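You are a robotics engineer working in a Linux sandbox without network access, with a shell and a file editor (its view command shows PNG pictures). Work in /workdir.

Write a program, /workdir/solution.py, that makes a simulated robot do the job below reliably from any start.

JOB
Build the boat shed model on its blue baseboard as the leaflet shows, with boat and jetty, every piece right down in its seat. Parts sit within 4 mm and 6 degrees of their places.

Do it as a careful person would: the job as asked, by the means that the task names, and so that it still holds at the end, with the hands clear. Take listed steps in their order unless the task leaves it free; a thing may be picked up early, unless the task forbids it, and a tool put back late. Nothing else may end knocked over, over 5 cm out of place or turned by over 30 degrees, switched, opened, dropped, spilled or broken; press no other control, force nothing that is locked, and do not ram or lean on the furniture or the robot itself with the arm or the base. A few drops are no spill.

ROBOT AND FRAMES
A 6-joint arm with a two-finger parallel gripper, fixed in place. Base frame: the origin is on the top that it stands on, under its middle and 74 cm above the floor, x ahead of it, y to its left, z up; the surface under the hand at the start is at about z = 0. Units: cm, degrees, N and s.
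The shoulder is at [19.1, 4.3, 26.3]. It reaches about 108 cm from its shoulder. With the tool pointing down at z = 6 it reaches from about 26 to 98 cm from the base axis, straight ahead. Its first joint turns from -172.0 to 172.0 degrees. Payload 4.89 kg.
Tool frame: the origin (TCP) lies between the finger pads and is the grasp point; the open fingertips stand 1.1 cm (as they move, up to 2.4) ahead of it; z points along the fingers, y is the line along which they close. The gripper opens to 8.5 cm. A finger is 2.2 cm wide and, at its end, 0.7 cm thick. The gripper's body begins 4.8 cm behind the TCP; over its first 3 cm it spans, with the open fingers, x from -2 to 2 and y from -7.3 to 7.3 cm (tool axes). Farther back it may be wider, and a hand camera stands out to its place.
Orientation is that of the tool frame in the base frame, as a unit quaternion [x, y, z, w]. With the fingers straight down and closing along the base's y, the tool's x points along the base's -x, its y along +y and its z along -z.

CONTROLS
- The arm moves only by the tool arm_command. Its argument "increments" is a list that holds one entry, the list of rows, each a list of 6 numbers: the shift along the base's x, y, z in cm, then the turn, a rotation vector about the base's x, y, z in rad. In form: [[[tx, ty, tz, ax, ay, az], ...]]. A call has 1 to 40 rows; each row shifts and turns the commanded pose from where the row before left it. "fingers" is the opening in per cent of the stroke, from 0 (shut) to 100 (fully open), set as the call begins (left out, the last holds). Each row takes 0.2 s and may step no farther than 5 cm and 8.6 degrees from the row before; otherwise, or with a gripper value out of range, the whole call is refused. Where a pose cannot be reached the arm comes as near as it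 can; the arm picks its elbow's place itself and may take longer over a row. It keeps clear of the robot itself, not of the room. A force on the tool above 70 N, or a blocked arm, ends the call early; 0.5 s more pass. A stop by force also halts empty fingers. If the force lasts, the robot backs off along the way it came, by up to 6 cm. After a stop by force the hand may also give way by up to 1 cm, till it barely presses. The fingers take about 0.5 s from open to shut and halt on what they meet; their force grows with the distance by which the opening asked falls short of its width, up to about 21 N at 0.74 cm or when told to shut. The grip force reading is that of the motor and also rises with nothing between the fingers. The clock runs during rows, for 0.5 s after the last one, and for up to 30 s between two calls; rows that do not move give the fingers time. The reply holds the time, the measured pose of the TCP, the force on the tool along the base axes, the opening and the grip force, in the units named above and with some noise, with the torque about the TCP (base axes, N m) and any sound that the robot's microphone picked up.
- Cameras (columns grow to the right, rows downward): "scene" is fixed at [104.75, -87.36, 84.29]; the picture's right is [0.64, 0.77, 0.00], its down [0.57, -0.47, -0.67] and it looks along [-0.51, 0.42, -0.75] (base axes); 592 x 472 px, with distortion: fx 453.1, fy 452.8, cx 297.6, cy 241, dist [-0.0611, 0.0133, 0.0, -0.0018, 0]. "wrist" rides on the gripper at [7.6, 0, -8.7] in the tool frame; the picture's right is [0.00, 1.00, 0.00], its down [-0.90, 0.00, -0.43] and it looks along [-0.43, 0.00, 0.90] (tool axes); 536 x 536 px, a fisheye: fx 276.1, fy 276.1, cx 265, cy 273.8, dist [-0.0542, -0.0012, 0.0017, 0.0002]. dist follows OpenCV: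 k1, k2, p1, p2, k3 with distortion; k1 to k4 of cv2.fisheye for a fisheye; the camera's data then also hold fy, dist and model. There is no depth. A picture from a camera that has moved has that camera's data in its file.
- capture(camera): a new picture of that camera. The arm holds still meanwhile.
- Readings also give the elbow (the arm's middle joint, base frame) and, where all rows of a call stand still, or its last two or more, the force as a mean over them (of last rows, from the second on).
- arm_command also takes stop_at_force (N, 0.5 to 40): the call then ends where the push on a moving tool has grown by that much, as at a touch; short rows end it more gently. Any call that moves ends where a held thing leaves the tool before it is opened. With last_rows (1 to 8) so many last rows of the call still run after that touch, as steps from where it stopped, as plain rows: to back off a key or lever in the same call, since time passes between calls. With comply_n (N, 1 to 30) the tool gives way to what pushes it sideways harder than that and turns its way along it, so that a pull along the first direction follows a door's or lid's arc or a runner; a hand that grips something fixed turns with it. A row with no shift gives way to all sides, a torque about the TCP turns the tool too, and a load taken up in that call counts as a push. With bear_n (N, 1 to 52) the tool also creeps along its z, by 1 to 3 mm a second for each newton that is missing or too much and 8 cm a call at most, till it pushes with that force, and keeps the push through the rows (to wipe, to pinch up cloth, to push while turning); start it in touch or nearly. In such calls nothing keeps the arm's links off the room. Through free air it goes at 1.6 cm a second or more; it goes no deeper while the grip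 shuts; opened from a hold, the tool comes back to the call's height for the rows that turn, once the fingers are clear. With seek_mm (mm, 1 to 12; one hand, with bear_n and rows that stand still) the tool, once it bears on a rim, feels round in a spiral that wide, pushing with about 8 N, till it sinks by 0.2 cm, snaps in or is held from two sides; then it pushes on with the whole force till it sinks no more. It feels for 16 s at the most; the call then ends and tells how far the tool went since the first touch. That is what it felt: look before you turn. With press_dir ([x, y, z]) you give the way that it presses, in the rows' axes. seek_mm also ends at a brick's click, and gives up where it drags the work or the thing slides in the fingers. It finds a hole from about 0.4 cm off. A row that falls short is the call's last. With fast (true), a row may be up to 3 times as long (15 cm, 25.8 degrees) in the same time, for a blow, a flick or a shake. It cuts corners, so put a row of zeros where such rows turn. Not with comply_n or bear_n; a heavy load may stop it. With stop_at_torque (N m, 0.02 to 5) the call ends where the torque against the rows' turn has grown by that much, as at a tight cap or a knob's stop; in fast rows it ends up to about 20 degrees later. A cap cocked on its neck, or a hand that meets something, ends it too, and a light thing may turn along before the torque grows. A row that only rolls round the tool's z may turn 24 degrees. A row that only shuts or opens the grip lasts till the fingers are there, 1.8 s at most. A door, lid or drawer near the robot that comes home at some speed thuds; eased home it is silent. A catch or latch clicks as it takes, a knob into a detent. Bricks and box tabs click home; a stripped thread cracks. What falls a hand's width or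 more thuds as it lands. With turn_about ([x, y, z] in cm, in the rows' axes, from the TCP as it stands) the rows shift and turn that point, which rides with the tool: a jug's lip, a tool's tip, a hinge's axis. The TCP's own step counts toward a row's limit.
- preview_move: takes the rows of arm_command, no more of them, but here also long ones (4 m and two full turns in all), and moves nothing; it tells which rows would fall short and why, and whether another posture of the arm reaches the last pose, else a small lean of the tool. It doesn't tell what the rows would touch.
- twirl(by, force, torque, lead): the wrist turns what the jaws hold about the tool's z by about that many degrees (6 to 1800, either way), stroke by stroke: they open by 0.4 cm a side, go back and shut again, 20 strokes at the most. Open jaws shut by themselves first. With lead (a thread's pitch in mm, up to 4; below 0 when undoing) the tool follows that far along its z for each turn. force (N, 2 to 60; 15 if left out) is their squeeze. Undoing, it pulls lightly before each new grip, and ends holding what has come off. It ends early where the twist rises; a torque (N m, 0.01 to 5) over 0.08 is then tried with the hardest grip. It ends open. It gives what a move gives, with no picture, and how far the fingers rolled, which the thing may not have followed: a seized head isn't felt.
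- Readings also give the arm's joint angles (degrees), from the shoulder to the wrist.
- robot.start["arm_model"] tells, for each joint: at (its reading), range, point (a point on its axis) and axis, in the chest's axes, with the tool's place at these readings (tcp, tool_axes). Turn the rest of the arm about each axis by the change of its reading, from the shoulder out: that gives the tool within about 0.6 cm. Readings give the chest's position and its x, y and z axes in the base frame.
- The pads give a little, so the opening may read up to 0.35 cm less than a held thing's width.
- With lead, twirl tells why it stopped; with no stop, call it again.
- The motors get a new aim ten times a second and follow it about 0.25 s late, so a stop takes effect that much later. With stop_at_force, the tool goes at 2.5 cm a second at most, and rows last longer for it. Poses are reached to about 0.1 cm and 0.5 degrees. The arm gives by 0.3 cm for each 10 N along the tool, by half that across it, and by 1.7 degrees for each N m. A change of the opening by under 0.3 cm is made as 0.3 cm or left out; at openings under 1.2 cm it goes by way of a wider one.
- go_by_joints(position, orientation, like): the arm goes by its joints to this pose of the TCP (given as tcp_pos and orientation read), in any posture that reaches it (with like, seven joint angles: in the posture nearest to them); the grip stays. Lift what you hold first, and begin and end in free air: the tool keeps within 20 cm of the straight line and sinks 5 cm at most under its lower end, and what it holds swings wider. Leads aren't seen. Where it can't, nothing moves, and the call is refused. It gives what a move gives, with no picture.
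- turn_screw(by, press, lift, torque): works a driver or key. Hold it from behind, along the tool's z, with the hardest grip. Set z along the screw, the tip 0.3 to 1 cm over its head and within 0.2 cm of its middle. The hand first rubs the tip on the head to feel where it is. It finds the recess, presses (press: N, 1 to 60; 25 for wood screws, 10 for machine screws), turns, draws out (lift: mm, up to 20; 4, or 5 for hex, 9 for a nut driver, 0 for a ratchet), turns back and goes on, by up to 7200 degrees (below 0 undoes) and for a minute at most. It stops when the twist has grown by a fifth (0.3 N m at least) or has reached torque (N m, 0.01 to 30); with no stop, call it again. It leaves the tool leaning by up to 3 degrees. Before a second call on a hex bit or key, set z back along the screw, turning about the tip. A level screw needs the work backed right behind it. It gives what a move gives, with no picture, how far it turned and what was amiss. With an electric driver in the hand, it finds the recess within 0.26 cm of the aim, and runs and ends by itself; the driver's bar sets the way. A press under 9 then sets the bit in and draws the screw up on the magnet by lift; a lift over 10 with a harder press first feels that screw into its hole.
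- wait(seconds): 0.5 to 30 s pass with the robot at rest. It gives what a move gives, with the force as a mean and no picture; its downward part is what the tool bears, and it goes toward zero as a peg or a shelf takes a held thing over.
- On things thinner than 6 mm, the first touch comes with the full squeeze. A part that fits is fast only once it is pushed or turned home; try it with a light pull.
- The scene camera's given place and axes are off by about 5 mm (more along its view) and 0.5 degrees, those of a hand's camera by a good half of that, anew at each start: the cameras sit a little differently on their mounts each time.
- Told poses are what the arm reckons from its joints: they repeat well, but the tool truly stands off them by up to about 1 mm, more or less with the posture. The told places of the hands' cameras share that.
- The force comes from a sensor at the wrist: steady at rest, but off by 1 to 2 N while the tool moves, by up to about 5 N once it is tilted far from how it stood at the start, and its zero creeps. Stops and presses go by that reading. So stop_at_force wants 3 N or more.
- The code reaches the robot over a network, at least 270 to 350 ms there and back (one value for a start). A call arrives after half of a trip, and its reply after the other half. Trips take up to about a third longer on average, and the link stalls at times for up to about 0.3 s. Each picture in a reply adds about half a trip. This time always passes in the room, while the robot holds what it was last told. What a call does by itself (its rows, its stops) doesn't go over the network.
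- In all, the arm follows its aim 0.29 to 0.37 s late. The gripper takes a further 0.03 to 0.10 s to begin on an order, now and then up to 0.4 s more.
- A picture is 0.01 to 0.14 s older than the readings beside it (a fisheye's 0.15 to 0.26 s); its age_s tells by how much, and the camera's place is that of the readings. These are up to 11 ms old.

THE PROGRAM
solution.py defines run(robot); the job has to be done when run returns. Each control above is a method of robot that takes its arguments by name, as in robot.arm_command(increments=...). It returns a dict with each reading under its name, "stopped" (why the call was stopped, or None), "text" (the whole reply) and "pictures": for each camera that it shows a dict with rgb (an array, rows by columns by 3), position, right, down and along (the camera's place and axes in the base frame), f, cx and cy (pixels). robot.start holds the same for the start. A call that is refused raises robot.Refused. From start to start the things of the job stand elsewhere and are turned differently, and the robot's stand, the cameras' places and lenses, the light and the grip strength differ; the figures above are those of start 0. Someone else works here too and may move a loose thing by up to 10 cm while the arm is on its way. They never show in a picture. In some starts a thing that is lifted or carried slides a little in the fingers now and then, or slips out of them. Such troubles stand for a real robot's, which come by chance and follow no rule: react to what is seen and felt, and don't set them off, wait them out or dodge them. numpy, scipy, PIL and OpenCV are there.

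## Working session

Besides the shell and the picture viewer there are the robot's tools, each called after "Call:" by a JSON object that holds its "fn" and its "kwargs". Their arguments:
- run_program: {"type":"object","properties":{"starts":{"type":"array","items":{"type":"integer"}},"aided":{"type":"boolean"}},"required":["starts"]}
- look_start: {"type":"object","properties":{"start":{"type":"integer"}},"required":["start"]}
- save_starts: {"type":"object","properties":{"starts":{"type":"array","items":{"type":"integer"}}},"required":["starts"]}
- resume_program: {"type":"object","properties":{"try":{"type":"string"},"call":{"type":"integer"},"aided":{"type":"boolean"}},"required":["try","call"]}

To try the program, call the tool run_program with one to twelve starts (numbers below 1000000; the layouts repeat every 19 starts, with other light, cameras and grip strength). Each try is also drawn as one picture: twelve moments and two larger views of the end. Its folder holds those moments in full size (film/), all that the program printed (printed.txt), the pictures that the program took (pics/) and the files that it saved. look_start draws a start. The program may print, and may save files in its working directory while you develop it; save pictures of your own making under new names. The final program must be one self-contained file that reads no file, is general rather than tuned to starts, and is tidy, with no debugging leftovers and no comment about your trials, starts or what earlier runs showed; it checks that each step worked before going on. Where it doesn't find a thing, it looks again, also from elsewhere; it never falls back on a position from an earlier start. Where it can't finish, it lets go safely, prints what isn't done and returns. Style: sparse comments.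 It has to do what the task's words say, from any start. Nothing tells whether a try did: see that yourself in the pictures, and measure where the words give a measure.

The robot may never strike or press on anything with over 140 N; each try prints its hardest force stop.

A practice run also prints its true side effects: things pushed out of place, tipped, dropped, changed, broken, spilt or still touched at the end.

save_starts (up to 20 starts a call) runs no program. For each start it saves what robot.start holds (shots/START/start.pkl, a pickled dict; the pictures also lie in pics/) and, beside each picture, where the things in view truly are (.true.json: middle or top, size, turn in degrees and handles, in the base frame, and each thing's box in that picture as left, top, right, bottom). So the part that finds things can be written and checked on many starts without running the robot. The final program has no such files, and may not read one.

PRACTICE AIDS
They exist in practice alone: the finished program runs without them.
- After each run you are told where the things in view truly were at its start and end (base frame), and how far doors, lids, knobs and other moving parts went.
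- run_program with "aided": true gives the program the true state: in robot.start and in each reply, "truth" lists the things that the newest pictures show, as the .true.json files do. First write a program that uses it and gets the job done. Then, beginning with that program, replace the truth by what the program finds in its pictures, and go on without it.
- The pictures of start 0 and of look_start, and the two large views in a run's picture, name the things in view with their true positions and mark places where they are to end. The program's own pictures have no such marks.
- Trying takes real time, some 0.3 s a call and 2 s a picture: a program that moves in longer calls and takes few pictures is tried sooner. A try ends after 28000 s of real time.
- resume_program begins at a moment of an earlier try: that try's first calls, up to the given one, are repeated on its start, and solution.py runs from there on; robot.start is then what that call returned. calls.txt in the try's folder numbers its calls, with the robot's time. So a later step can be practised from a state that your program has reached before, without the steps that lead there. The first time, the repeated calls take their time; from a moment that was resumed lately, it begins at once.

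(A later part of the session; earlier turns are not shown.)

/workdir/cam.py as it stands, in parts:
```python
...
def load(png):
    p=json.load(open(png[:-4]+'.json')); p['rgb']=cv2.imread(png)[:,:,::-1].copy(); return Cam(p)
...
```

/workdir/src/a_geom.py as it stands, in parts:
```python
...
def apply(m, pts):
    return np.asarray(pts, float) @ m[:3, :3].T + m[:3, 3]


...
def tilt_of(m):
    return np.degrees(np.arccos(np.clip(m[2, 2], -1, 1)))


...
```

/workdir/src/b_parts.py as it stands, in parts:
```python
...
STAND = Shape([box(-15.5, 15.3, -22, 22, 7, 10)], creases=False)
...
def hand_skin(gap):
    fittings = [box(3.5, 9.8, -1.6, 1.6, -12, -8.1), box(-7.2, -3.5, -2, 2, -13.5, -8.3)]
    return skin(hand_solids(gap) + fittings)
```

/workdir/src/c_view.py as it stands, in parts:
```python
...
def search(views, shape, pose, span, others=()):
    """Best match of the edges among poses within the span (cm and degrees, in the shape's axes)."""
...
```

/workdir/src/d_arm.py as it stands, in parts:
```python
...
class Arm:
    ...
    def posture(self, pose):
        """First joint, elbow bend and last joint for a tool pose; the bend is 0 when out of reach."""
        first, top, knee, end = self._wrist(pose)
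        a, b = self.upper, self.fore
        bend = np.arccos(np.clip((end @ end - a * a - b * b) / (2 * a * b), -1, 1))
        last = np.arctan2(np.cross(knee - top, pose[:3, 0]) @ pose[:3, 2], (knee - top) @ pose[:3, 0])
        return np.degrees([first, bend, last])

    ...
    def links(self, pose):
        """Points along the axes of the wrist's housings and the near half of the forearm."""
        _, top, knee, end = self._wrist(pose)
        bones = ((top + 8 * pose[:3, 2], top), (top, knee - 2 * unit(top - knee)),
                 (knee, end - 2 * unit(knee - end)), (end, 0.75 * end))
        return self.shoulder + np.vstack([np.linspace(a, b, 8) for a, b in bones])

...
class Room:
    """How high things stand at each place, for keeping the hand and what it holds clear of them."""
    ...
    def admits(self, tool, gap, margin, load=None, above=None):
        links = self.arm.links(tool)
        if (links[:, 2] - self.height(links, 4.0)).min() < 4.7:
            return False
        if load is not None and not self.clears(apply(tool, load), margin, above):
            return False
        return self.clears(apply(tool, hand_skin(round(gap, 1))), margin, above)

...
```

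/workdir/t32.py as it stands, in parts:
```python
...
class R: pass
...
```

```bash
cd /workdir && cat exp/dbg.py exp/e9.py st.py dev.py mkres.py lg.sh pl.py; cat exp/e10.py | head -60; cat exp/e11.py
```

```text
import time as _time
np.set_printoptions(precision=2,suppress=True,linewidth=200)
_t0=_time.time(); _logf=open('log.txt','w'); _arm=[]
def desc(m): return '[%.2f %.2f %.2f | yaw %.1f tilt %.1f %.1f]'%(*m[:3,3],yaw_of(m),*np.degrees(m[:2,2]))
def log(*a):
    a=[('%.2f'%x if isinstance(x,(float,np.floating)) else desc(x) if isinstance(x,np.ndarray) and x.shape==(4,4) else x) for x in a]
    print('%4.0f'%(_time.time()-_t0),'#%d'%_calls[0],*a,file=_logf,flush=True)
_calls=[0]
class Counted:
    def __init__(s,r): s.r=r; s.start=r.start; s.Refused=r.Refused; s.truth=r.start.get('truth')
    def __getattr__(s,n):
        def f(**k):
            _calls[0]+=1; o=getattr(s.r,n)(**k)
            if 'truth' in o and n=='capture': s.truth=o['truth']
            return o
        return f


import pickle,traceback
def near(a,p,r=4): return [t for t in a.robot.truth or [] if p.kind.name.replace('purlin','roof beam') in t['name'] and np.linalg.norm(t['centre']-p.middle)<r]
_run=run; _init=Builder.__init__; _B=[]; _L=[]
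def init(b,robot):
    _init(b,robot); _B.append(b); a=b.arm; look=a.look
    def look2():
        v=look(); _L.append((a.pose,a.gap,b.hold if b.held else None,b.board,[(p.kind.name,p.pose,p.step,p.seat,p is b.held) for p in b.parts],[m for _,m in b.racks]))
        if b.held and robot.truth:
            b.bodies()
            for t in near(a,b.held)[:1]: log('  truth-est',(t['centre']-b.held.middle)@a.pose[:3,:3],'tilt',t['tilt'],tilt_of(b.held.pose))
        return v
    a.look=look2
Builder.__init__=init
_log=log
def log(*a):
    _log(*a)
    if a[0]=='TROUBLE': print('#%d'%_calls[0],a[1])
def run(robot):
    try: _run(Counted(robot))
    except Exception as e: print('CRASH',repr(e)); log(traceback.format_exc())
    b=_B[0]; pickle.dump((_L,b.arm.mount,b.board),open('log.pkl','wb'))
from t32 import *
import dev
def state(d,call,V=None):
    """builder as it was at a capture call"""
    r=R(); r.start=pickle.load(open('shots/0/start.pkl','rb')); b=Builder(r); b.arm.allows=lambda p:True
    V=V or call_views(d); v=V[call]; hold,b.board,parts,racks=v.more
    b.arm.pose=b.arm.aim=v.tool; b.arm.mount=v.mount
    for name,pose,step,seat,held in parts:
        p=Part(NAMES[name],pose); p.step,p.seat=step,seat; b.parts.append(p)
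        if held: b.held,b.hold,b.gripped=p,hold,hold
    ks=[k for k in KINDS if k.rack for _ in range(sum(s is k for s,_ in STEPS))]
    b.racks=[(k.rack,m) for k,m in zip(ks,racks)]
    cs=sorted(V); b.table=Table([V[c] for c in cs[5:12]],around(b.board[:3,3],62),b.arm.shoulder)
    return b,V
import json,glob,pickle,sys,os
src="".join(open(f).read() for f in sorted(glob.glob("/workdir/src/*.py")))
log=lambda *a: print(*[("%.2f"%x if isinstance(x,(float,np.floating)) else desc(x) if isinstance(x,np.ndarray) and x.shape==(4,4) else x) for x in a])
exec(compile(src,'core','exec'))
np.set_printoptions(precision=3,suppress=True,linewidth=160)
from mont import mont
def pic(png):
    p=json.load(open(png[:-4]+'.json')); p['rgb']=cv2.imread(png)[:,:,::-1].copy(); return p
def overlay(v,items,sc=4,pad=20,others=(),gam=.75,dots=True):
    es=[Edges(v,s,p,others) for s,p in items]; es=[e for e in es if e.count]
    uv=np.vstack([e.uv for e in es]); lo=np.maximum(uv.min(0)-pad,0).astype(int); hi=np.minimum(uv.max(0)+pad,v.size).astype(int)
    im=v.img[lo[1]:hi[1],lo[0]:hi[0],::-1]; im=(255*(im/255)**gam).astype(np.uint8)
    if sc>20: sc=sc/max(im.shape[:2])
    im=cv2.resize(im,None,fx=sc,fy=sc,interpolation=cv2.INTER_CUBIC)
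    for e in es if dots else ():
        f,w=e.peaks(np.zeros(e.count),1.5)
        for u,ff,ww in zip(e.uv,f,w):
            q=((u-lo+.5)*sc-.5)*16
            cv2.circle(im,(int(q[0]),int(q[1])),20,(0,255,0) if (ww>.2 and abs(ff)<.8) else (255,0,255),-1,cv2.LINE_AA,4)
    return im
def desc(m): return 'pos %s yaw %.2f tilt %s'%(np.round(m[:3,3],3),yaw_of(m),np.round(np.degrees(m[:2,2]),2))
def gridded(v,F,xr,yr,res,step=1,gam=.75):
    xs=np.arange(xr[0],xr[1],res); ys=np.arange(yr[1],yr[0],-res)
    P=apply(F,np.stack(np.broadcast_arrays(xs[None,:],ys[:,None],0.),-1)); uv=v.project(P).astype(np.float32)
    im=cv2.remap(v.img,uv[...,0],uv[...,1],cv2.INTER_CUBIC).clip(0,255)[:,:,::-1]; im=(255*(im/255.)**gam).astype(np.uint8).copy()
    for x in np.arange(np.ceil(xr[0]),xr[1],step):
        for y in np.arange(np.ceil(yr[0]),yr[1],step):
            cv2.circle(im,(int(round((x-xr[0])/res)),int(round((yr[1]-y)/res))),1,(0,0,255) if (x%5 or y%5) else (0,255,255),-1)
        cv2.putText(im,'%g'%x,(int((x-xr[0])/res)-8,12),0,.4,(255,255,255),1)
    for y in np.arange(np.ceil(yr[0]),yr[1],step): cv2.putText(im,'%g'%y,(2,int((yr[1]-y)/res)+4),0,.4,(255,255,255),1)
    return im
XZ=frame(np.array([[1,0,0],[0,0,-1],[0,1,0.]]))
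num=lambda f:(int(os.path.basename(f).split('_')[0]),f)
def load_views(d,recal=True):
    log,mount,board=pickle.load(open(d+'/log.pkl','rb'))[:3]
    fs=sorted(glob.glob(d+'/pics/*wrist.png'),key=num)[1:]
    vs=[]
    for f,(p,g,*more) in zip(fs,log):
        v=View(pic(f),mount,[(hand_shape(round(g,1)),p)]); v.tool=p; v.more=more; v.name=num(f)[0]; vs.append(v)
    if recal and len(log[0])>3 and os.path.exists(d+"/log.txt"):
        mount[:]=np.eye(4); calibrate(vs[1:5],BOARD,log[1][3],mount)
    return vs,board
def call_views(d):
    vs,board=load_views(d)
    calls=[int(l.split()[0]) for l in open(d+'/calls.txt') if 'capture' in l]
    allp=sorted(glob.glob(d+'/pics/*.png'),key=num)[2:]
    m={num(f)[0]:c for c,f in zip(calls,allp) if f.endswith('wrist.png')}
    return {m[v.name]:v for v in vs}
from st import *
import base64,zlib
d,c=sys.argv[1],int(sys.argv[2]); b,V=state(d,c)
mount=pickle.load(open(d+'/log.pkl','rb'))[1]
S=dict(more=V[c].more,mount=mount,table=b.table.__dict__,gap=round(float(V[c].blockers[0][0].solids[2][:,1].max()*-2-.04),2))
S['table']['space']=S['table']['space'].astype(np.float32).round(1)
open('exp/state.py','w').write('''

import pickle,base64,zlib
def restore(robot):
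    S=pickle.loads(zlib.decompress(base64.b64decode(%r)))
    b=Builder(robot); b.arm.mount[:]=S['mount']; hold,b.board,parts,racks=S['more']; N={k.name:k for k in KINDS}
    for name,pose,step,seat,held in parts:
        p=Part(N[name],pose); p.step,p.seat=step,seat; b.parts.append(p)
        if held: b.held,b.hold,b.gripped,b.width,b.direct=p,hold,hold,b.arm.gap,True
    ks=[k for k in KINDS if k.rack for _ in range(sum(s is k for s,_ in STEPS))]
    b.racks=[(k.rack,m) for k,m in zip(ks,racks)]
    b.table=Table.__new__(Table); b.table.__dict__.update(S['table']); b.home=upright((34,-44,35),180)
    return b
'''%base64.b64encode(zlib.compress(pickle.dumps(S))).decode())
#!/bin/bash
# compact log: lg.sh run from to
grep -a '^ *[0-9]* #' $1/log.txt | grep -av 'cand\|found\|stopped stopped in row [0-9]*: the force on the tool changed' | awk -v a=${2:-0} -v b=${3:-99999} '{n=substr($2,2)+0; if(n>=a&&n<=b){$1="";print}}' | sed 's/; the commanded.*//; s/time_s.*//' | cut -c1-${4:-130}
import sys,re,glob
kind=sys.argv[1]; E=dict(jetty=2,boat=.7,door=1.2,window=1.2,post=2,beam=2.1,truss=.9,purlin=1.8)[kind]-.05
for d in sorted(sum((glob.glob('runs/'+a) for a in sys.argv[2:]),[])):
    cur=None; n=0
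    for l in open(d+'/log.txt',errors='ignore'):
        m=re.match(r' *\d+ #(\d+) +(.*)',l)
        if not m: continue
        c,t=m.groups()
        if t.startswith('plan '):
            if cur: print(cur)
            cur=None
            if t.startswith('plan '+kind) and n<9:
                n+=1; g=re.findall(r'-?[\d.]+',t); cur='%s #%s x%s f%s'%(d[-2:],c,g[0],g[3])
        if cur is None: continue
        if t.startswith('insert'): cur+=' s'+t.split()[1]
        if t.startswith('left'):
            v=[float(x) for x in re.findall(r'-?\d+\.?\d*(?:e-?\d+)?',t)]
            cur+=(' | %+.2f %+.2f/%+.2f >'%((v[0]+v[3])/2,v[1],v[4])) if (v[2]>E+.12) else ' %.2f/%.2f'%(v[2],v[5])
        if t.startswith('sits '+kind) and 'S(' not in cur:
            v=re.findall(r'-?\d+\.?\d*',t); cur+=' S(z%s p%s)'%(v[2],v[4])
        if t.startswith('TROUBLE'): cur+=' !'+t[-12:]
    if cur: print(cur)


def run(robot):
    robot=Counted(robot); b=restore(robot); a=b.arm; kind=roof_purlin
    def trusses(v):
        o=''
        for q in sorted(b.seated(),key=lambda p:p.step)[-2:]:
            f=Fit([v],TRUSS,b.board@q.seat,(.1,.1,.01,.5,.01,.6),b.surroundings(q))
            n=apply(inv(b.board)@f.pose,(4.6,0,3))-apply(q.seat,(4.6,0,3)); o+=' %s'%(n[:2].round(2))
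        return o
    def attempt(seat,dx,dy):
        a.trim(b.over(seat@at(dx,dy),2.05),apply(b.hold,kind.keys),0.04)
        e=(apply(inv(b.board)@a.pose@b.hold,kind.keys)-apply(seat,kind.keys))
        a.slide(-EZ*2.8,0.06,stop_at_force=5); l=b.left(seat); f=a.force
        a.slide(EZ*(2.3-l.min()),0.3)
        v=a.look(); b.check_hold(v); b.check_board(v)
        print('x %+.2f y %+.2f/%+.2f -> %.2f'%(e[:,0].mean(),e[0,1],e[1,1],l.mean()),trusses(v),'pitch %.1f'%tilt_of(a.pose@b.hold))
    v=a.look(); b.check_hold(v); b.check_board(v); print(trusses(v))
    flip=abs(wrap(yaw_of(inv(b.board)@a.pose@b.hold)))>90
    for step,L in ((16,[(x,-.13) for x in (.35,.27,.2,0,-.2,-.27,-.35)]),(18,[(0,y) for y in (-.3,-.22,-.15,-.08,0,.08,.15,.22,.3,.22,.15,.08,0,-.08,-.15,-.22)]),(17,[(0,y) for y in (-.15,-.08,0,.1,.2,.3,.4,.5)])):
        seat=STEPS[step][1]; print('step',step)
        a.slide(EZ*(24-a.pose[2,3]),1); a.go(raised(b.over(seat@at(yaw=180*flip),0),24)); v=a.look(); b.check_board(v); a.go(b.over(seat@at(yaw=180*flip),2.4),.5)
        for dx,dy in L: attempt(seat@at(yaw=180*flip),dx*(1-2*flip),dy*(1-2*flip))
    pickle.dump(0,open('log.pkl','wb'))


import pickle,re
def run(robot):
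    a=Arm(robot); print(robot.start['arm_model']['range'],a.shoulder,a.sideways,a.wrist,a.length); D=[]; rng=np.random.default_rng(1)
    for k in range(330):
        bearing=rng.uniform(-110,-5); r=rng.uniform(16,40); z=rng.choice([rng.uniform(1,12),rng.uniform(1,36)]); lean=rng.choice([0,0,12,25]); tw=rng.uniform(0,360)
        pos=a.shoulder*(1,1,0)+apply(at(yaw=bearing),(r,0,z)); to=apply(at(yaw=tw),EX)
        first=a.posture(upright(pos,0))[0]
        P=[leaning(pos,to,lean,first+180+t) for t in np.linspace(-165,165,31)]
        far=shifted(P[0],a.outward(pos)*20)
        lead=a.path(a.pose,far,30,45)+[shifted(P[0],a.outward(pos)*8)]
        poses=[a.pose]+lead+P
        rows=[np.r_[q[:3,3]-p[:3,3],rotvec(q@inv(p))].tolist() for p,q in zip(poses,poses[1:])]
        try: t=robot.preview_move(increments=[rows[:40]])['text']
        except robot.Refused as e: print(e); continue
        D.append((poses[1:41],len(lead),t))
    for d in D[:4]: print(d[2][:400])
    pickle.dump(D,open('prev.pkl','wb'))
```

```bash
cd /workdir && cat t32.py | head -30; cat runs/020_start46/printed.txt | head -20; python3 - <<'E'
import pickle,re,collections
D=pickle.load(open('runs/020_start46/prev.pkl','rb'))
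print(len(D))
c=collections.Counter()
for p,n,t in D:
    c[re.sub(r'-?\d+\.?\d*','N',t)[:300]]+=1
for k,v in c.most_common(25): print(v,k)
for p,n,t in D[:12]: print(n,len(p),t[:700])
E
```

```text
from dev import *
import time,re
NAMES={k.name:k for k in KINDS}
class R: pass
def offline(d):
    r=R(); r.start=pickle.load(open('shots/0/start.pkl','rb')); b=Builder(r); b.arm.allows=lambda p:True
    V=call_views(d); cs=sorted(V); b.board=pickle.load(open(d+'/log.pkl','rb'))[0][6][3]
    return b,V,cs
if __name__=='__main__':
  _log=log
  def log(*a):
    if a[0]=='  cand': cands.append(a)
    if a[0]=='found': cands[-1]=cands[-1]+('F',)
  import dev; dev.log=log
  for r in sys.argv[1:]:
    b,V,cs=offline('runs/'+r); it=iter(cs[5:]); cands=[]
    b.look_from=lambda *a: V[next(it)]
    t=time.time()
    try: b.survey(False)
    except StopIteration: pass
    print(r,'%.0fs'%(time.time()-t),'next',next(it),[k.name for k in KINDS if b.wanted(k)])
    print('  '+' '.join('%s%s %.2f/%.2f'%('' if c[-1]=='F' else '**',c[1][:3],c[3],c[7]) for c in cands).replace('0.','.'))
[[-170.0, 170.0], [-95.0, 112.0], [0.0, 0.0], [2.0, 164.0], [-66.0, 273.0], [-170.0, 170.0], [-175.0, 175.0]] [ 6.02  0.   26.3 ] 13.400139 10.003725000000005 24.203643
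every row is in reach
would fall short: row 7, 8, 9, 10, 11, 12, 13, 14, 15, 16, 17, 18, 19, 20, 21, 22, 23 (row 7: joint 6 at its end (1 is at the shoulder); short by 0.2 cm and 9.0 degrees; another posture of the arm reaches the last pose)
every row is in reach
would fall short: row 3, 4, 5, 6, 7, 8, 9, 10, 11, 12, 13, 14, 15, 16, 17, 18, 19, 20, 21, 22, 23, 24, 25, 26, 27, 28, 29, 30, 31, 32, 33, 34 (row 3: joint 6 at its end (1 is at the shoulder); short by 12.1 cm and 1.0 degrees; no clear posture reaches the last pose from here; it does with the tool turned by [23.0, 19.0, 0.0] degrees about the base axes)
330
99 every row is in reach
22 would fall short: row N, N, N, N, N, N, N, N, N, N, N, N, N, N, N, N, N, N, N, N, N, N, N, N, N, N, N, N, N, N, N, N (row N: the arm would meet the robot's body; short by N cm and N degrees; no clear posture reaches the last pose from here; it does with the tool turned by [N, N, N] degrees about the
18 would fall short: row N, N, N, N, N, N, N, N, N, N, N, N, N, N, N, N, N, N, N, N, N, N, N, N, N, N, N, N, N, N, N, N, N (row N: joint N at its end (N is at the shoulder); short by N cm and N degrees; no clear posture reaches the last pose from here; it does with the tool turned by [N, N, N] degrees 
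17 would fall short: row N (row N: joint N at its end (N is at the shoulder); short by N cm and N degrees; another posture of the arm reaches the last pose)
16 would fall short: row N, N, N, N, N, N, N, N, N, N, N, N, N, N, N, N, N, N, N, N, N, N, N, N, N, N, N, N, N, N, N (row N: the arm would meet the robot's body; short by N cm and N degrees; no clear posture reaches the last pose from here; it does with the tool turned by [N, N, N] degrees about the ba
15 would fall short: row N, N, N, N, N, N, N, N, N, N, N, N, N, N, N, N, N, N, N, N, N, N, N, N, N, N, N, N, N, N, N, N (row N: joint N at its end (N is at the shoulder); short by N cm and N degrees; no clear posture reaches the last pose from here; it does with the tool turned by [N, N, N] degrees abo
11 would fall short: row N, N, N, N, N, N, N, N, N, N, N, N, N, N, N, N, N, N, N, N, N, N, N, N, N, N, N, N, N, N, N, N (row N: joint N at its end (N is at the shoulder); short by N cm and N degrees; no clear posture reaches the last pose from here)
10 would fall short: row N, N, N, N, N, N, N, N, N, N, N, N, N, N, N, N, N, N, N, N, N, N, N, N, N, N, N, N, N, N, N, N (row N: the arm would meet the robot's body; short by N cm and N degrees; no clear posture reaches the last pose from here)
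10 would fall short: row N, N, N, N, N, N, N, N, N, N, N, N, N, N, N, N, N, N, N, N, N, N, N, N, N, N, N, N, N, N, N, N, N, N (row N: the arm would meet the robot's body; short by N cm and N degrees; no clear posture reaches the last pose from here)
10 would fall short: row N, N, N, N, N, N, N, N, N, N, N, N, N, N, N, N, N, N, N, N, N, N, N, N, N, N, N, N, N, N, N, N, N (row N: the arm would meet the robot's body; short by N cm and N degrees; no clear posture reaches the last pose from here)
9 would fall short: row N, N, N, N, N, N, N, N, N, N, N, N, N, N, N, N, N, N, N, N, N, N, N, N, N, N, N, N, N, N, N (row N: the arm would meet the robot's body; short by N cm and N degrees; another posture of the arm reaches the last pose)
8 would fall short: row N, N, N, N, N, N, N, N, N, N, N, N, N, N, N, N, N, N, N, N, N, N, N, N, N, N, N, N, N, N, N, N, N, N, N, N, N (row N: the arm would meet the robot's body; short by N cm and N degrees; no clear posture reaches the last pose from here)
8 would fall short: row N, N (row N: joint N at its end (N is at the shoulder); short by N cm and N degrees; another posture of the arm reaches the last pose)
7 would fall short: row N, N, N, N, N, N, N, N, N, N, N, N, N, N, N, N, N, N, N, N, N, N, N, N, N, N, N, N, N, N, N, N, N (row N: joint N at its end (N is at the shoulder); short by N cm and N degrees; another posture of the arm reaches the last pose)
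6 would fall short: row N, N, N, N, N, N, N, N, N, N, N, N, N, N, N, N, N, N (row N: joint N at its end (N is at the shoulder); short by N cm and N degrees; another posture of the arm reaches the last pose)
6 would fall short: row N, N, N, N, N, N, N, N, N, N, N, N, N, N, N, N, N, N, N (row N: joint N at its end (N is at the shoulder); short by N cm and N degrees; another posture of the arm reaches the last pose)
6 would fall short: row N, N, N, N, N, N, N, N, N, N, N, N, N, N, N, N, N, N, N, N, N, N, N, N, N, N, N, N, N, N, N, N, N, N, N (row N: the arm would meet the robot's body; short by N cm and N degrees; no clear posture reaches the last pose from here; it does with the tool turned by [N, N, N] degrees 
5 would fall short: row N, N, N, N, N, N, N, N, N, N, N, N, N, N, N, N, N, N, N, N, N, N, N, N, N, N, N, N, N, N, N, N (row N: joint N at its end (N is at the shoulder); short by N cm and N degrees; another posture of the arm reaches the last pose)
4 would fall short: row N, N, N, N, N, N, N, N, N, N, N, N, N, N, N, N, N, N, N, N, N, N, N, N, N, N, N, N, N, N, N, N, N, N (row N: the arm would meet the robot's body; short by N cm and N degrees; no clear posture reaches the last pose from here; it does with the tool turned by [N, N, N] degrees abo
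4 would fall short: row N, N, N, N, N, N, N, N, N, N, N, N, N, N, N, N, N, N, N, N, N, N, N, N, N, N, N, N, N, N, N (row N: joint N at its end (N is at the shoulder); short by N cm and N degrees; no clear posture reaches the last pose from here; it does with the tool turned by [N, N, N] degrees about 
3 would fall short: row N, N, N, N, N, N, N, N, N, N, N, N, N, N, N, N, N, N, N, N, N, N, N, N, N, N, N, N, N, N, N (row N: the arm would meet the robot's body; short by N cm and N degrees; no clear posture reaches the last pose from here)
3 would fall short: row N, N, N, N, N, N, N, N, N, N, N, N, N, N, N, N, N, N, N, N, N, N, N, N, N (row N: the arm would meet the robot's body; short by N cm and N degrees; another posture of the arm reaches the last pose)
2 would fall short: row N, N, N, N, N, N, N, N, N, N, N, N, N, N, N, N, N (row N: joint N at its end (N is at the shoulder); short by N cm and N degrees; another posture of the arm reaches the last pose)
2 would fall short: row N, N, N, N, N, N, N, N, N, N, N, N, N, N, N, N, N, N, N, N, N, N, N, N, N, N, N, N, N, N, N, N, N (row N: the arm would meet the robot's body; short by N cm and N degrees; no clear posture reaches the last pose from here; it does with the tool turned by [N, N, N] degrees about 
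2 would fall short: row N, N, N, N, N, N, N, N, N, N, N, N, N, N, N, N, N, N, N, N, N, N, N, N, N, N, N, N, N, N, N, N, N, N, N, N (row N: the arm would meet the robot's body; short by N cm and N degrees; no clear posture reaches the last pose from here; it does with the tool turned by [N, N, N] degre
7 38 every row is in reach
5 36 would fall short: row 7, 8, 9, 10, 11, 12, 13, 14, 15, 16, 17, 18, 19, 20, 21, 22, 23 (row 7: joint 6 at its end (1 is at the shoulder); short by 0.2 cm and 9.0 degrees; another posture of the arm reaches the last pose)
8 39 every row is in reach
3 34 would fall short: row 3, 4, 5, 6, 7, 8, 9, 10, 11, 12, 13, 14, 15, 16, 17, 18, 19, 20, 21, 22, 23, 24, 25, 26, 27, 28, 29, 30, 31, 32, 33, 34 (row 3: joint 6 at its end (1 is at the shoulder); short by 12.1 cm and 1.0 degrees; no clear posture reaches the last pose from here; it does with the tool turned by [23.0, 19.0, 0.0] degrees about the base axes)
6 37 every row is in reach
4 35 would fall short: row 4, 5, 6, 7, 8, 9, 10, 11, 12, 13, 14, 15, 16, 17, 18, 19, 20, 21, 22, 23, 24, 25, 26, 27, 28, 29, 30, 31, 32, 33, 34, 35 (row 4: joint 6 at its end (1 is at the shoulder); short by 11.1 cm and 0.0 degrees; no clear posture reaches the last pose from here)
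9 40 would fall short: row 4, 5, 6, 7, 8, 9, 10, 11, 12, 13, 14, 15, 16, 17, 18, 19, 20, 21, 22, 23, 24, 25, 26, 27, 28, 29, 30, 31, 32, 33, 34, 35, 36, 37, 38, 39, 40 (row 4: the arm would meet the robot's body; short by 2.9 cm and 35.0 degrees; no clear posture reaches the last pose from here)
4 35 would fall short: row 4, 5, 6, 7, 8, 9, 10, 11, 12, 13, 14, 15, 16, 17, 18, 19, 20, 21, 22, 23, 24, 25, 26, 27, 28, 29, 30, 31, 32, 33, 34, 35 (row 4: joint 6 at its end (1 is at the shoulder); short by 7.1 cm and 0.0 degrees; no clear posture reaches the last pose from here; it does with the tool turned by [-15.0, 2.0, -1.0] degrees about the base axes)
8 39 would fall short: row 8, 9, 10, 11, 12, 13, 14, 15, 16, 17, 18, 19, 20, 21, 22, 23, 24, 25, 26, 27, 28, 29, 30, 31, 32, 33, 34, 35, 36, 37, 38, 39 (row 8: the arm would meet the robot's body; short by 1.1 cm and 0.0 degrees; no clear posture reaches the last pose from here; it does with the tool turned by [-1.0, 15.0, 0.0] degrees about the base axes)
3 34 would fall short: row 6, 7, 8, 9, 10, 11, 12, 13, 14, 15, 16, 17, 18, 19, 20, 21, 22, 23 (row 6: joint 6 at its end (1 is at the shoulder); short by 0.1 cm and 3.0 degrees; another posture of the arm reaches the last pose)
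3 34 would fall short: row 3, 4, 5, 6, 7, 8, 9, 10, 11, 12, 13, 14, 15, 16, 17, 18, 19, 20, 21, 22, 23, 24, 25, 26, 27, 28, 29, 30, 31, 32, 33, 34 (row 3: the arm would meet the robot's body; short by 1.5 cm and 0.0 degrees; no clear posture reaches the last pose from here)
8 39 would fall short: row 8, 9, 10, 11, 12, 13, 14, 15, 16, 17, 18, 19, 20, 21, 22, 23, 24, 25, 26, 27, 28, 29, 30, 31, 32, 33, 34, 35, 36, 37, 38, 39 (row 8: the arm would meet the robot's body; short by 1.5 cm and 0.0 degrees; no clear posture reaches the last pose from here; it does with the tool turned by [-15.0, -2.0, 0.0] degrees about the base axes)
```

```bash
cd /workdir && cat > t39.py <<'E'
from t32 import *
r=R(); r.start=pickle.load(open('shots/0/start.pkl','rb')); a=Arm(r)
D=pickle.load(open('runs/020_start46/prev.pkl','rb'))
G=[];B=[]
for P,n,t in D:
    m=re.search(r'\(row (\d+): ([^;]*);',t)
    k=int(m.group(1))-1 if m else len(P)
    for i in range(k): G.append(P[i])
    if m: B.append((m.group(2),P[k],P[k-1] if k else None,k,n,re.search(r'short by [^;]*',t).group(0)))
print(collections.Counter(b[0] for b in B))
for b in B:
    if 'joint' in b[0]:
        print(b[0][:8],b[3],b[4],a.posture(b[2]).round() if b[2] is not None else None,a.posture(b[1]).round(),b[5],round(180-tilt_of(b[1])))
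pickle.dump((G,B),open('tmp/gb.pkl','wb'))
E
python3 t39.py | head -70
```

```text
Counter({"the arm would meet the robot's body": 121, 'joint 6 at its end (1 is at the shoulder)': 110})
joint 6  6 5 [ -36.  149. -174.] [-36. 149. 175.] short by 0.2 cm and 9.0 degrees 25
joint 6  2 3 [-107.  136. -176.] [-115.  154.  176.] short by 12.1 cm and 1.0 degrees 0
joint 6  3 4 [ -82.  149. -175.] [-98. 168. 169.] short by 11.1 cm and 0.0 degrees 12
joint 6  3 4 [ -63.  137. -174.] [-71. 153. 179.] short by 7.1 cm and 0.0 degrees 12
joint 6  5 3 [-100.  140. -168.] [-100.  140. -179.] short by 0.1 cm and 3.0 degrees 25
joint 6  5 7 [-48. 144. 129.] [-33. 138. 179.] short by 0.7 cm and 2.0 degrees 12
joint 6  37 7 [ -57.  138. -170.] [-57. 138. 179.] short by 0.1 cm and 5.0 degrees 25
joint 6  3 4 [ -57.  140. -173.] [-66. 159. 178.] short by 6.9 cm and 0.0 degrees 0
joint 6  1 3 [-108.  110. -143.] [-108.  109. -179.] short by 0.4 cm and 3.0 degrees 12
joint 6  4 5 [ -24.  138. -176.] [-32. 157. 176.] short by 11.1 cm and 1.0 degrees 0
joint 6  5 7 [-63. 125. 129.] [-54. 122. 177.] short by 0.3 cm and 2.0 degrees 0
joint 6  5 7 [-40. 123. 131.] [-26. 115. 179.] short by 0.9 cm and 3.0 degrees 0
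joint 6  7 9 [-107.  115.  144.] [-107.  115.  180.] short by 0.2 cm and 4.0 degrees 0
joint 6  6 8 [-87. 105. 139.] [-84. 103. 180.] short by 0.4 cm and 4.0 degrees 25
joint 6  5 7 [-59. 134. 130.] [-48. 130. 179.] short by 0.6 cm and 2.0 degrees 0
joint 6  7 5 [ -16.  154. -178.] [-16. 154. 171.] short by 0.2 cm and 13.0 degrees 25
joint 6  37 7 [ -55.  141. -168.] [ -55.  141. -179.] short by 0.2 cm and 3.0 degrees 25
joint 6  2 3 [-107.  141. -176.] [-120.  158.  171.] short by 12.1 cm and 1.0 degrees 12
joint 6  6 8 [-105.  129.  138.] [-104.  131.  179.] short by 0.3 cm and 3.0 degrees 0
joint 6  4 5 [ -47.  106. -170.] [ -56.  119. -178.] short by 2.1 cm and 1.0 degrees 25
joint 6  37 7 [ -90.  147. -172.] [-90. 147. 177.] short by 0.3 cm and 6.0 degrees 25
joint 6  4 6 [-42. 140. 120.] [-25. 129. 178.] short by 0.7 cm and 2.0 degrees 0
joint 6  3 4 [ -52.  124. -170.] [ -61.  135. -180.] short by 3.8 cm and 0.0 degrees 0
joint 6  2 3 [-108.  137. -176.] [-116.  156.  176.] short by 11.1 cm and 1.0 degrees 0
joint 6  7 9 [-109.  120.  143.] [-110.  121.  179.] short by 0.1 cm and 3.0 degrees 0
joint 6  1 3 [-106.  121. -143.] [-106.  129. -179.] short by 0.6 cm and 4.0 degrees 0
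joint 6  37 7 [ -77.  135. -170.] [-77. 135. 179.] short by 0.1 cm and 5.0 degrees 25
joint 6  2 4 [ -79.  134. -157.] [ -60.  135. -177.] short by 0.7 cm and 3.0 degrees 0
joint 6  5 7 [-65. 132. 130.] [-55. 130. 179.] short by 0.6 cm and 3.0 degrees 0
joint 6  6 8 [-101.  130.  139.] [-100.  131.  180.] short by 0.3 cm and 4.0 degrees 0
joint 6  5 7 [-46. 138. 130.] [-33. 131. 179.] short by 0.8 cm and 3.0 degrees 0
joint 6  4 4 [ -86.  149. -176.] [-92. 161. 178.] short by 8.1 cm and 1.0 degrees 12
joint 6  2 3 [-106.  131. -175.] [-110.  150. -179.] short by 8.0 cm and 1.0 degrees 12
joint 6  4 6 [-35. 111. 123.] [-21.  95. 177.] short by 0.3 cm and 1.0 degrees 12
joint 6  4 5 [ -33.  133. -175.] [ -36.  152. -178.] short by 5.0 cm and 1.0 degrees 25
joint 6  3 4 [ -76.  134. -170.] [ -85.  148. -180.] short by 3.9 cm and 0.0 degrees 0
joint 6  5 7 [-59. 121. 131.] [-50. 117. 178.] short by 0.5 cm and 2.0 degrees 12
joint 6  3 5 [ -56.  138. -163.] [ -34.  133. -177.] short by 0.6 cm and 2.0 degrees 0
joint 6  3 5 [ -60.  138. -164.] [ -41.  133. -179.] short by 2.2 cm and 6.0 degrees 0
joint 6  2 3 [-102.  149. -175.] [-119.  167.  168.] short by 10.7 cm and 0.0 degrees 12
joint 6  2 4 [ -89.  128. -156.] [ -78.  132. -178.] short by 0.6 cm and 3.0 degrees 0
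joint 6  1 3 [-105.  124. -142.] [-103.  134. -178.] short by 0.4 cm and 2.0 degrees 0
joint 6  3 4 [ -82.  117. -175.] [-87. 136. 180.] short by 9.1 cm and 1.0 degrees 25
joint 6  3 4 [ -88.  126. -173.] [ -93.  144. -178.] short by 3.1 cm and 1.0 degrees 12
joint 6  3 5 [ -62.  139. -163.] [ -44.  134. -179.] short by 2.2 cm and 6.0 degrees 0
joint 6  37 7 [ -75.  154. -173.] [-75. 154. 176.] short by 0.2 cm and 7.0 degrees 25
joint 6  4 5 [ -41.  118. -174.] [ -47.  137. -179.] short by 5.1 cm and 1.0 degrees 25
joint 6  38 8 [-100.  157. -168.] [-100.  157. -179.] short by 0.1 cm and 4.0 degrees 25
joint 6  5 4 [ -86.  128. -168.] [ -86.  128. -179.] short by 0.1 cm and 4.0 degrees 25
joint 6  3 4 [ -49.  140. -169.] [ -59.  158. -179.] short by 2.8 cm and 0.0 degrees 0
joint 6  3 4 [ -78.  142. -167.] [ -88.  159. -178.] short by 1.1 cm and 0.0 degrees 0
joint 6  37 7 [ -59.  133. -173.] [-59. 133. 176.] short by 0.1 cm and 9.0 degrees 25
joint 6  4 5 [ -26.  101. -177.] [ -27.  121. -178.] short by 10.0 cm and 1.0 degrees 25
joint 6  4 6 [-40. 123. 120.] [-23. 113. 177.] short by 0.4 cm and 1.0 degrees 0
joint 6  2 4 [ -79.  132. -157.] [ -62.  132. -179.] short by 1.7 cm and 6.0 degrees 0
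joint 6  2 4 [ -82.  130. -154.] [ -68.  129. -177.] short by 0.4 cm and 2.0 degrees 25
joint 6  2 4 [ -92.  111. -155.] [ -86.  107. -180.] short by 1.2 cm and 6.0 degrees 25
joint 6  37 7 [ -78.  157. -170.] [-78. 157. 179.] short by 0.1 cm and 6.0 degrees 25
joint 6  6 8 [-91. 100. 139.] [-89.  97. 179.] short by 0.3 cm and 4.0 degrees 25
joint 6  4 5 [ -37.  129. -165.] [-55. 136. 177.] short by 3.1 cm and 0.0 degrees 12
joint 6  5 7 [-61. 131. 130.] [-51. 127. 178.] short by 0.4 cm and 2.0 degrees 0
joint 6  38 8 [-107.  140. -170.] [-107.  140.  179.] short by 0.1 cm and 5.0 degrees 25
joint 6  3 5 [ -58.  141. -163.] [ -38.  135. -178.] short by 1.8 cm and 5.0 degrees 0
joint 6  5 7 [-55. 117. 134.] [-46. 110. 180.] short by 0.9 cm and 4.0 degrees 25
joint 6  5 7 [-38. 121. 134.] [-27. 110. 180.] short by 1.0 cm and 3.0 degrees 25
joint 6  3 4 [ -75.  140. -173.] [-84. 159. 178.] short by 7.1 cm and 0.0 degrees 0
joint 6  2 3 [-100.  137. -175.] [-108.  155.  177.] short by 10.1 cm and 1.0 degrees 0
joint 6  2 4 [ -84.  130. -157.] [ -70.  131. -180.] short by 2.0 cm and 7.0 degrees 0
joint 6  2 3 [-104.  110. -175.] [-108.  126. -179.] short by 7.0 cm and 1.0 degrees 12Exception ignored on flushing sys.stdout:
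BrokenPipeError: [Errno 32] Broken pipe
```

```bash
cd /workdir && cat > t40.py <<'E'
from t32 import *
r=R(); r.start=pickle.load(open('shots/0/start.pkl','rb')); a=Arm(r)
G,B=pickle.load(open('tmp/gb.pkl','rb'))
room=Room(a,[])
def feats(p):
    L=a.links(p); ax=np.linalg.norm(L[:,:2]-a.shoulder[:2],axis=1)
    h=apply(p,hand_skin(8.5)); hx=np.linalg.norm(h[:,:2]-a.shoulder[:2],axis=1)
    def sd(q):
        d=np.maximum(np.maximum(STAND.lo-q,q-STAND.hi),0); return np.linalg.norm(d,axis=1).min()
    return np.r_[np.linalg.norm(p[:2,3]-a.shoulder[:2]),p[2,3],180-tilt_of(p),a.posture(p)[1:],ax.reshape(4,8).min(1),hx.min(),sd(L),sd(h),room.admits(p,8.5,.2)]
np.set_printoptions(precision=1,suppress=True,linewidth=200)
import re
X=[]
for b in B:
    if 'body' in b[0]:
        s=[float(x) for x in re.findall(r'[\d.]+',b[5])]
        f=feats(b[1]); X.append(np.r_[f,s,b[3]-b[4]])
X=np.array(X); ok=(X[:,12]>0)&(X[:,3]<162)
print(len(X),ok.sum())
print('r z lean elbow last | ax x4 | hx sdL sdH adm | short')
for x in X[ok][np.argsort(X[ok][:,0])]: print(x)
Y=np.array([feats(p) for p in G[::2]]); pickle.dump((X,Y),open('tmp/xy.pkl','wb'))
E
python3 t40.py
```

```text
121 83
r z lean elbow last | ax x4 | hx sdL sdH adm | short
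[ 22.6  35.8  25.  125.8 143.9  24.1  17.1  12.5   9.3  15.7  40.5  22.7   1.    5.4   0.    0. ]
[ 25.   16.1  12.  160.  150.3  21.   14.    6.1   4.6  15.3  22.2   4.4   1.    1.8   0.    0. ]
[  25.2   11.8   12.   151.3 -169.    28.5   20.3   17.2   12.9   20.2   18.9    1.4    1.    11.3    0.    -1. ]
[  25.4   11.     0.   159.9 -176.4   25.4   16.5   11.6    8.7   18.6   20.5    5.5    1.     0.7    0.    -1. ]
[  25.5   10.1    0.   160.5 -176.7   25.5   16.6   11.7    8.8   18.7   21.6    8.     1.     1.     0.    -1. ]
[  26.2   33.6   25.   119.3 -174.    32.8   26.2   24.4   18.3   22.7   39.8   22.7    1.     7.9    0.    -1. ]
[ 27.3  17.9  25.  158.5   2.2  20.8  14.    5.9   4.5  17.8  25.7  12.8   1.    0.   11.   12. ]
[ 27.4   3.8   0.  160.7 165.1  27.4  18.   13.9  10.5  20.   11.1   2.    1.    0.7   0.    0. ]
[  28.5    3.5   12.   159.6 -172.8   28.2   18.6   14.8   11.1   21.1   14.1    1.4    1.     0.4    0.    -1. ]
[  29.2   12.3   25.   161.7 -169.5   25.8   17.    12.4    9.3   20.    20.1   11.8    1.     1.6    0.    -1. ]
[ 29.5  33.5  25.  117.8 159.5  34.8  27.7  26.   19.5  25.1  40.2  22.2   1.    8.    0.    0. ]
[ 31.    3.5  12.  161.1 167.1  27.1  17.9  13.8  10.3  21.4  13.2   4.1   1.    1.3   0.    0. ]
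[ 31.3  20.8   0.  142.9 165.   31.3  21.1  18.3  13.7  23.9  28.5  12.3   1.    6.1   0.    0. ]
[ 31.7   5.5  12.  159.6 144.2  28.   18.4  14.6  11.   22.4  14.    4.2   1.    0.    8.    1. ]
[ 31.8   6.7  12.  160.2 156.3  27.5  18.1  14.1  10.6  22.2  18.6  11.    1.    0.5   0.    0. ]
[ 34.5   8.8   0.  147.9 165.   34.5  23.9  21.8  16.4  27.1  19.5   8.7   1.    3.5   0.    0. ]
[ 35.1  27.2  25.  130.8 153.1  34.9  24.9  22.9  17.2  27.4  34.4  17.9   1.    7.4   0.   -1. ]
[ 35.3   4.8   0.  147.9 172.1  35.3  24.6  22.6  17.   27.8  17.2   6.5   1.    2.2   0.   -1. ]
[ 35.4  18.4  12.  139.3 156.5  35.5  25.   23.1  17.3  28.1  27.8  13.6   1.    7.3   0.    0. ]
[ 35.5  22.5   0.  136.2 172.   35.5  24.8  22.8  17.1  28.   31.6  16.    1.    6.4   0.   -1. ]
[ 35.6  22.8   0.  135.6 172.   35.6  24.9  23.   17.3  28.2  31.8  16.2   1.    7.7   0.   -1. ]
[ 36.2  26.1   0.  131.4 171.7  36.2  25.5  23.7  17.8  28.8  34.3  19.    1.    8.2   0.   -1. ]
[  36.7    9.9    0.   144.  -163.1   36.7   25.9   24.2   18.1   30.    21.1    7.7    1.    14.6   23.    -2. ]
[  36.8   34.3    0.   121.  -163.6   36.8   26.    24.3   18.2   30.1   40.4   25.7    1.     4.9   18.    -2. ]
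[  37.2    8.5    0.   143.9 -164.7   37.2   26.3   24.7   18.5   30.3   21.1    9.5    1.    10.6   23.    -2. ]
[ 37.7  35.3   0.  118.7 165.   37.7  26.8  25.2  18.9  30.4  41.2  28.2   1.    0.4   0.    0. ]
[  37.7    1.8    0.   144.3 -166.6   37.7   26.8   25.2   18.9   30.7   16.     8.7    1.     8.7   17.    -2. ]
[ 38.4   6.8  12.  150.2 165.5  33.7  23.3  21.   15.8  28.5  18.3   8.2   1.    5.9   0.   -1. ]
[  38.5    4.9    0.   142.9 -168.8   38.5   27.5   26.    19.5   31.3   18.4    9.9    1.     9.2   20.    -2. ]
[ 38.6  32.5  25.  133.3 149.7  31.2  21.   18.2  13.7  27.4  36.5  25.1   1.    2.3   0.    0. ]
[  39.3    9.3    0.   140.3 -171.    39.3   28.3   27.    20.2   32.1   21.7   11.     1.    11.5   25.    -2. ]
[ 39.3  34.7   0.  117.7 170.4  39.3  28.4  27.   20.2  31.9  40.8  28.3   1.    1.5   0.   -1. ]
[ 39.6   7.7   0.  140.5 170.4  39.6  28.6  27.2  20.4  32.1  20.5  11.8   1.    0.4   0.   -1. ]
[  39.9    8.7   12.   144.5 -168.3   37.1   26.4   24.7   18.5   31.2   19.6   11.2    1.     8.9   23.    -2. ]
[  40.9   12.     0.   136.7 -174.2   40.9   29.8   28.6   21.5   33.5   23.7   14.2    1.     7.3   22.    -2. ]
[  41.3   14.6   25.   146.3 -169.2   35.    25.    22.9   17.2   30.7   21.3   13.9    1.     3.2   13.    -2. ]
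[  41.6    7.1    0.   137.5 -175.4   41.6   30.4   29.3   22.    34.2   20.1   12.5    1.    12.3   26.    -2. ]
[  43.2   14.9    0.   131.6 -133.7   43.2   32.    31.1   23.3   36.    25.9   16.     1.     0.3    0.    -3. ]
[ 43.2   3.4   0.  135.4 169.3  43.2  32.1  31.1  23.3  35.9  17.3  13.8   1.    6.4   0.   -1. ]
[  43.3   18.9    6.   132.9 -136.1   40.9   29.9   28.7   21.5   35.5   28.2   17.7    1.     3.     7.    -3. ]
[  43.4   16.6   12.5  128.4 -141.7   44.    33.2   32.4   24.3   36.4   27.6   16.6    1.     5.5   10.    -3. ]
[  43.5   27.1    0.   121.3 -178.2   43.5   32.3   31.4   23.5   36.1   35.1   23.5    1.     4.    23.    -2. ]
[  43.6   15.9    0.   130.4 -135.3   43.6   32.4   31.5   23.6   36.4   26.6   16.8    1.     0.4    1.    -3. ]
[ 43.7  28.5   0.  119.6 169.2  43.7  32.5  31.6  23.7  36.3  36.1  26.2   1.    1.1   0.   -1. ]
[ 43.7   4.3   0.  134.5 169.2  43.7  32.5  31.6  23.7  36.4  18.   14.5   1.    1.8   0.   -1. ]
[  44.    17.     0.   129.2 -136.9   44.    32.7   31.9   23.9   36.8   27.5   17.3    1.     2.     3.    -3. ]
[  44.2   16.1    6.   133.8 -138.    41.7   30.6   29.5   22.2   36.5   25.9   17.1    1.     1.1    2.    -3. ]
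[  44.2   15.8    0.   129.5 -137.9   44.2   33.    32.2   24.1   37.2   26.6   17.     1.     1.9    3.    -3. ]
[  44.5   23.5    0.   123.4 -138.6   44.5   33.3   32.4   24.3   37.5   32.3   21.     1.     1.9    5.    -3. ]
[  44.6    2.     0.   133.2 -179.5   44.6   33.4   32.6   24.4   37.2   16.2   14.9    1.     8.5   21.    -2. ]
[  44.8   15.2    0.   129.1 -139.    44.8   33.5   32.7   24.5   37.8   26.1   17.3    1.     0.3    1.    -3. ]
[  44.8   24.1    0.   122.3 -139.2   44.8   33.6   32.8   24.6   37.9   32.8   21.7    1.     1.3    4.    -3. ]
[  44.9    5.4    0.   132.5 -179.8   44.9   33.6   32.9   24.6   37.4   18.8   15.2    1.     8.1   20.    -2. ]
[ 45.    5.7   0.  132.4 168.9  45.   33.7  32.9  24.7  37.6  19.   16.    1.    4.    0.   -1. ]
[  45.1   22.2   12.5  115.2 -140.9   48.2   38.6   38.2   28.6   39.1   32.7   21.3    1.     1.2    4.    -3. ]
[ 45.2  25.2   9.4 121.4   0.8  44.7  33.5  32.7  24.5  35.3  33.7  23.7   1.    2.2  39.   -7. ]
[ 45.3   3.6  25.  144.9 169.9  36.9  26.4  24.7  18.5  33.5  13.4  11.7   1.    1.5  15.   -2. ]
[ 45.4  19.6  12.5 120.9  34.3  46.9  36.5  35.9  26.9  39.   30.2  19.9   1.    2.5  40.   -6. ]
[ 45.8   7.6   0.  130.6 144.1  45.8  34.6  33.9  25.4  38.4  20.4  17.2   1.    2.4  30.   -3. ]
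[ 46.    2.7   0.  131.  168.7  46.   34.7  34.   25.5  38.6  16.9  16.5   1.    0.5   0.   -1. ]
[  46.4   28.     0.   116.5 -142.2   46.4   35.    34.4   25.8   39.6   35.7   25.3    1.     1.2    4.    -3. ]
[ 46.5  22.2   9.  115.9 106.5  48.6  38.3  37.9  28.4  40.4  32.5  23.    1.    0.5  13.   -4. ]
[ 47.   10.    0.  127.9 107.7  47.   35.7  35.1  26.3  40.2  22.4  18.7   1.    0.3   3.   -4. ]
[  47.3   17.6   12.5  131.8 -141.6   42.9   32.    31.    23.2   39.2   25.9   19.9    1.     0.5    1.    -3. ]
[ 47.6  22.4   0.  119.8 107.   47.6  36.3  35.7  26.8  40.7  31.6  23.6   1.    0.2   4.   -4. ]
[ 47.9   7.7  10.5 133.2 143.7  44.3  33.2  32.4  24.3  38.5  19.   17.8   1.    1.3  16.   -3. ]
[ 48.5   9.3  17.9 125.2  86.6  48.6  37.5  37.   27.7  41.   22.   19.4   1.    3.3  36.   -4. ]
[ 48.7  12.5   0.  124.3 141.5  48.7  37.3  36.8  27.6  41.3  24.3  21.6   1.    0.9  15.   -3. ]
[ 48.8  20.4   4.5 121.3  -2.5  47.8  36.4  35.8  26.9  38.4  29.9  24.4   1.    1.4  17.   -7. ]
[ 48.9  16.7   6.  124.8  32.4  47.2  35.9  35.3  26.5  41.   26.8  21.3   1.    2.9  35.   -6. ]
[ 49.8  14.4   6.  122.3  31.5  49.4  38.   37.6  28.2  42.4  25.8  21.8   1.    0.7   8.   -6. ]
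[ 49.9  16.6  12.5 113.   31.1  52.5  42.5  42.3  31.7  44.1  29.   23.2   1.    2.   25.   -6. ]
[ 50.1  15.4   0.  120.7  33.9  50.1  38.6  38.2  28.7  43.   26.6  22.1   1.    1.9  20.   -6. ]
[ 50.1  18.1   0.  119.1  33.9  50.1  38.7  38.3  28.7  43.   28.6  23.3   1.    1.2  14.   -6. ]
[ 50.1  18.7  12.5 119.3  28.1  49.7  38.4  37.9  28.4  42.4  29.   23.9   1.    0.2   4.   -6. ]
[ 50.2  18.2  12.5 110.7  31.5  53.1  43.2  43.   32.3  44.5  30.3  23.9   1.    2.   27.   -6. ]
[ 51.2  25.2   9.  117.  106.4  48.7  37.4  37.   27.7  43.5  32.6  27.2   1.    0.5  10.   -4. ]
[ 51.8  20.    6.  114.3  30.3  52.1  40.8  40.5  30.4  44.5  30.4  25.7   1.    2.2  31.   -6. ]
[ 52.2  13.2   0.  118.4  68.6  52.2  40.7  40.4  30.3  44.6  25.4  23.5   1.    1.7  20.   -5. ]
[ 52.4  17.1   0.  116.2  32.8  52.4  40.9  40.6  30.5  45.   28.1  25.1   1.    0.7   8.   -6. ]
[ 53.1  15.5   9.  120.8 105.2  50.4  39.1  38.7  29.   45.3  25.5  24.7   1.    0.6   9.   -4. ]
[ 55.5  14.6   7.5 116.7  68.5  53.1  41.7  41.5  31.1  47.3  25.6  26.4   1.    2.4  29.   -5. ]
[56.7 30.8 17.9 94.3 84.3 57.9 47.3 47.3 35.5 49.6 39.6 35.7  1.   0.6 15.  -4. ]
```

```bash
cd /workdir && cat > t41.py <<'E'
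from t32 import *
r=R(); r.start=pickle.load(open('shots/0/start.pkl','rb')); a=Arm(r)
G,B=pickle.load(open('tmp/gb.pkl','rb'))
S=7
ims=[]
for mode in range(2):
  im=np.full((800,700,3),255,np.uint8)
  f=lambda q:(int((q[0]+40)*S),int((25-q[1])*S))
  cv2.rectangle(im,f((-15.5,22)),f((15.3,-22)),(0,0,0)); cv2.circle(im,f(a.shoulder),12*S,(0,0,0))
  pt=(lambda p:p[:3,3]) if mode==0 else (lambda p:a.links(p)[23])
  for p in G: cv2.circle(im,f(pt(p)),2,(0,180,0),-1)
  for b in B:
    if 'body' in b[0] and a.posture(b[1])[1]<162:
        cv2.circle(im,f(pt(b[1])),3,(0,0,255),-1)
        if b[2] is not None: cv2.line(im,f(pt(b[1])),f(pt(b[2])),(255,150,150))
  ims.append(im)
cv2.imwrite('tmp/a.png',np.hstack(ims))
E
python3 t41.py
```

```text
(no output)
```

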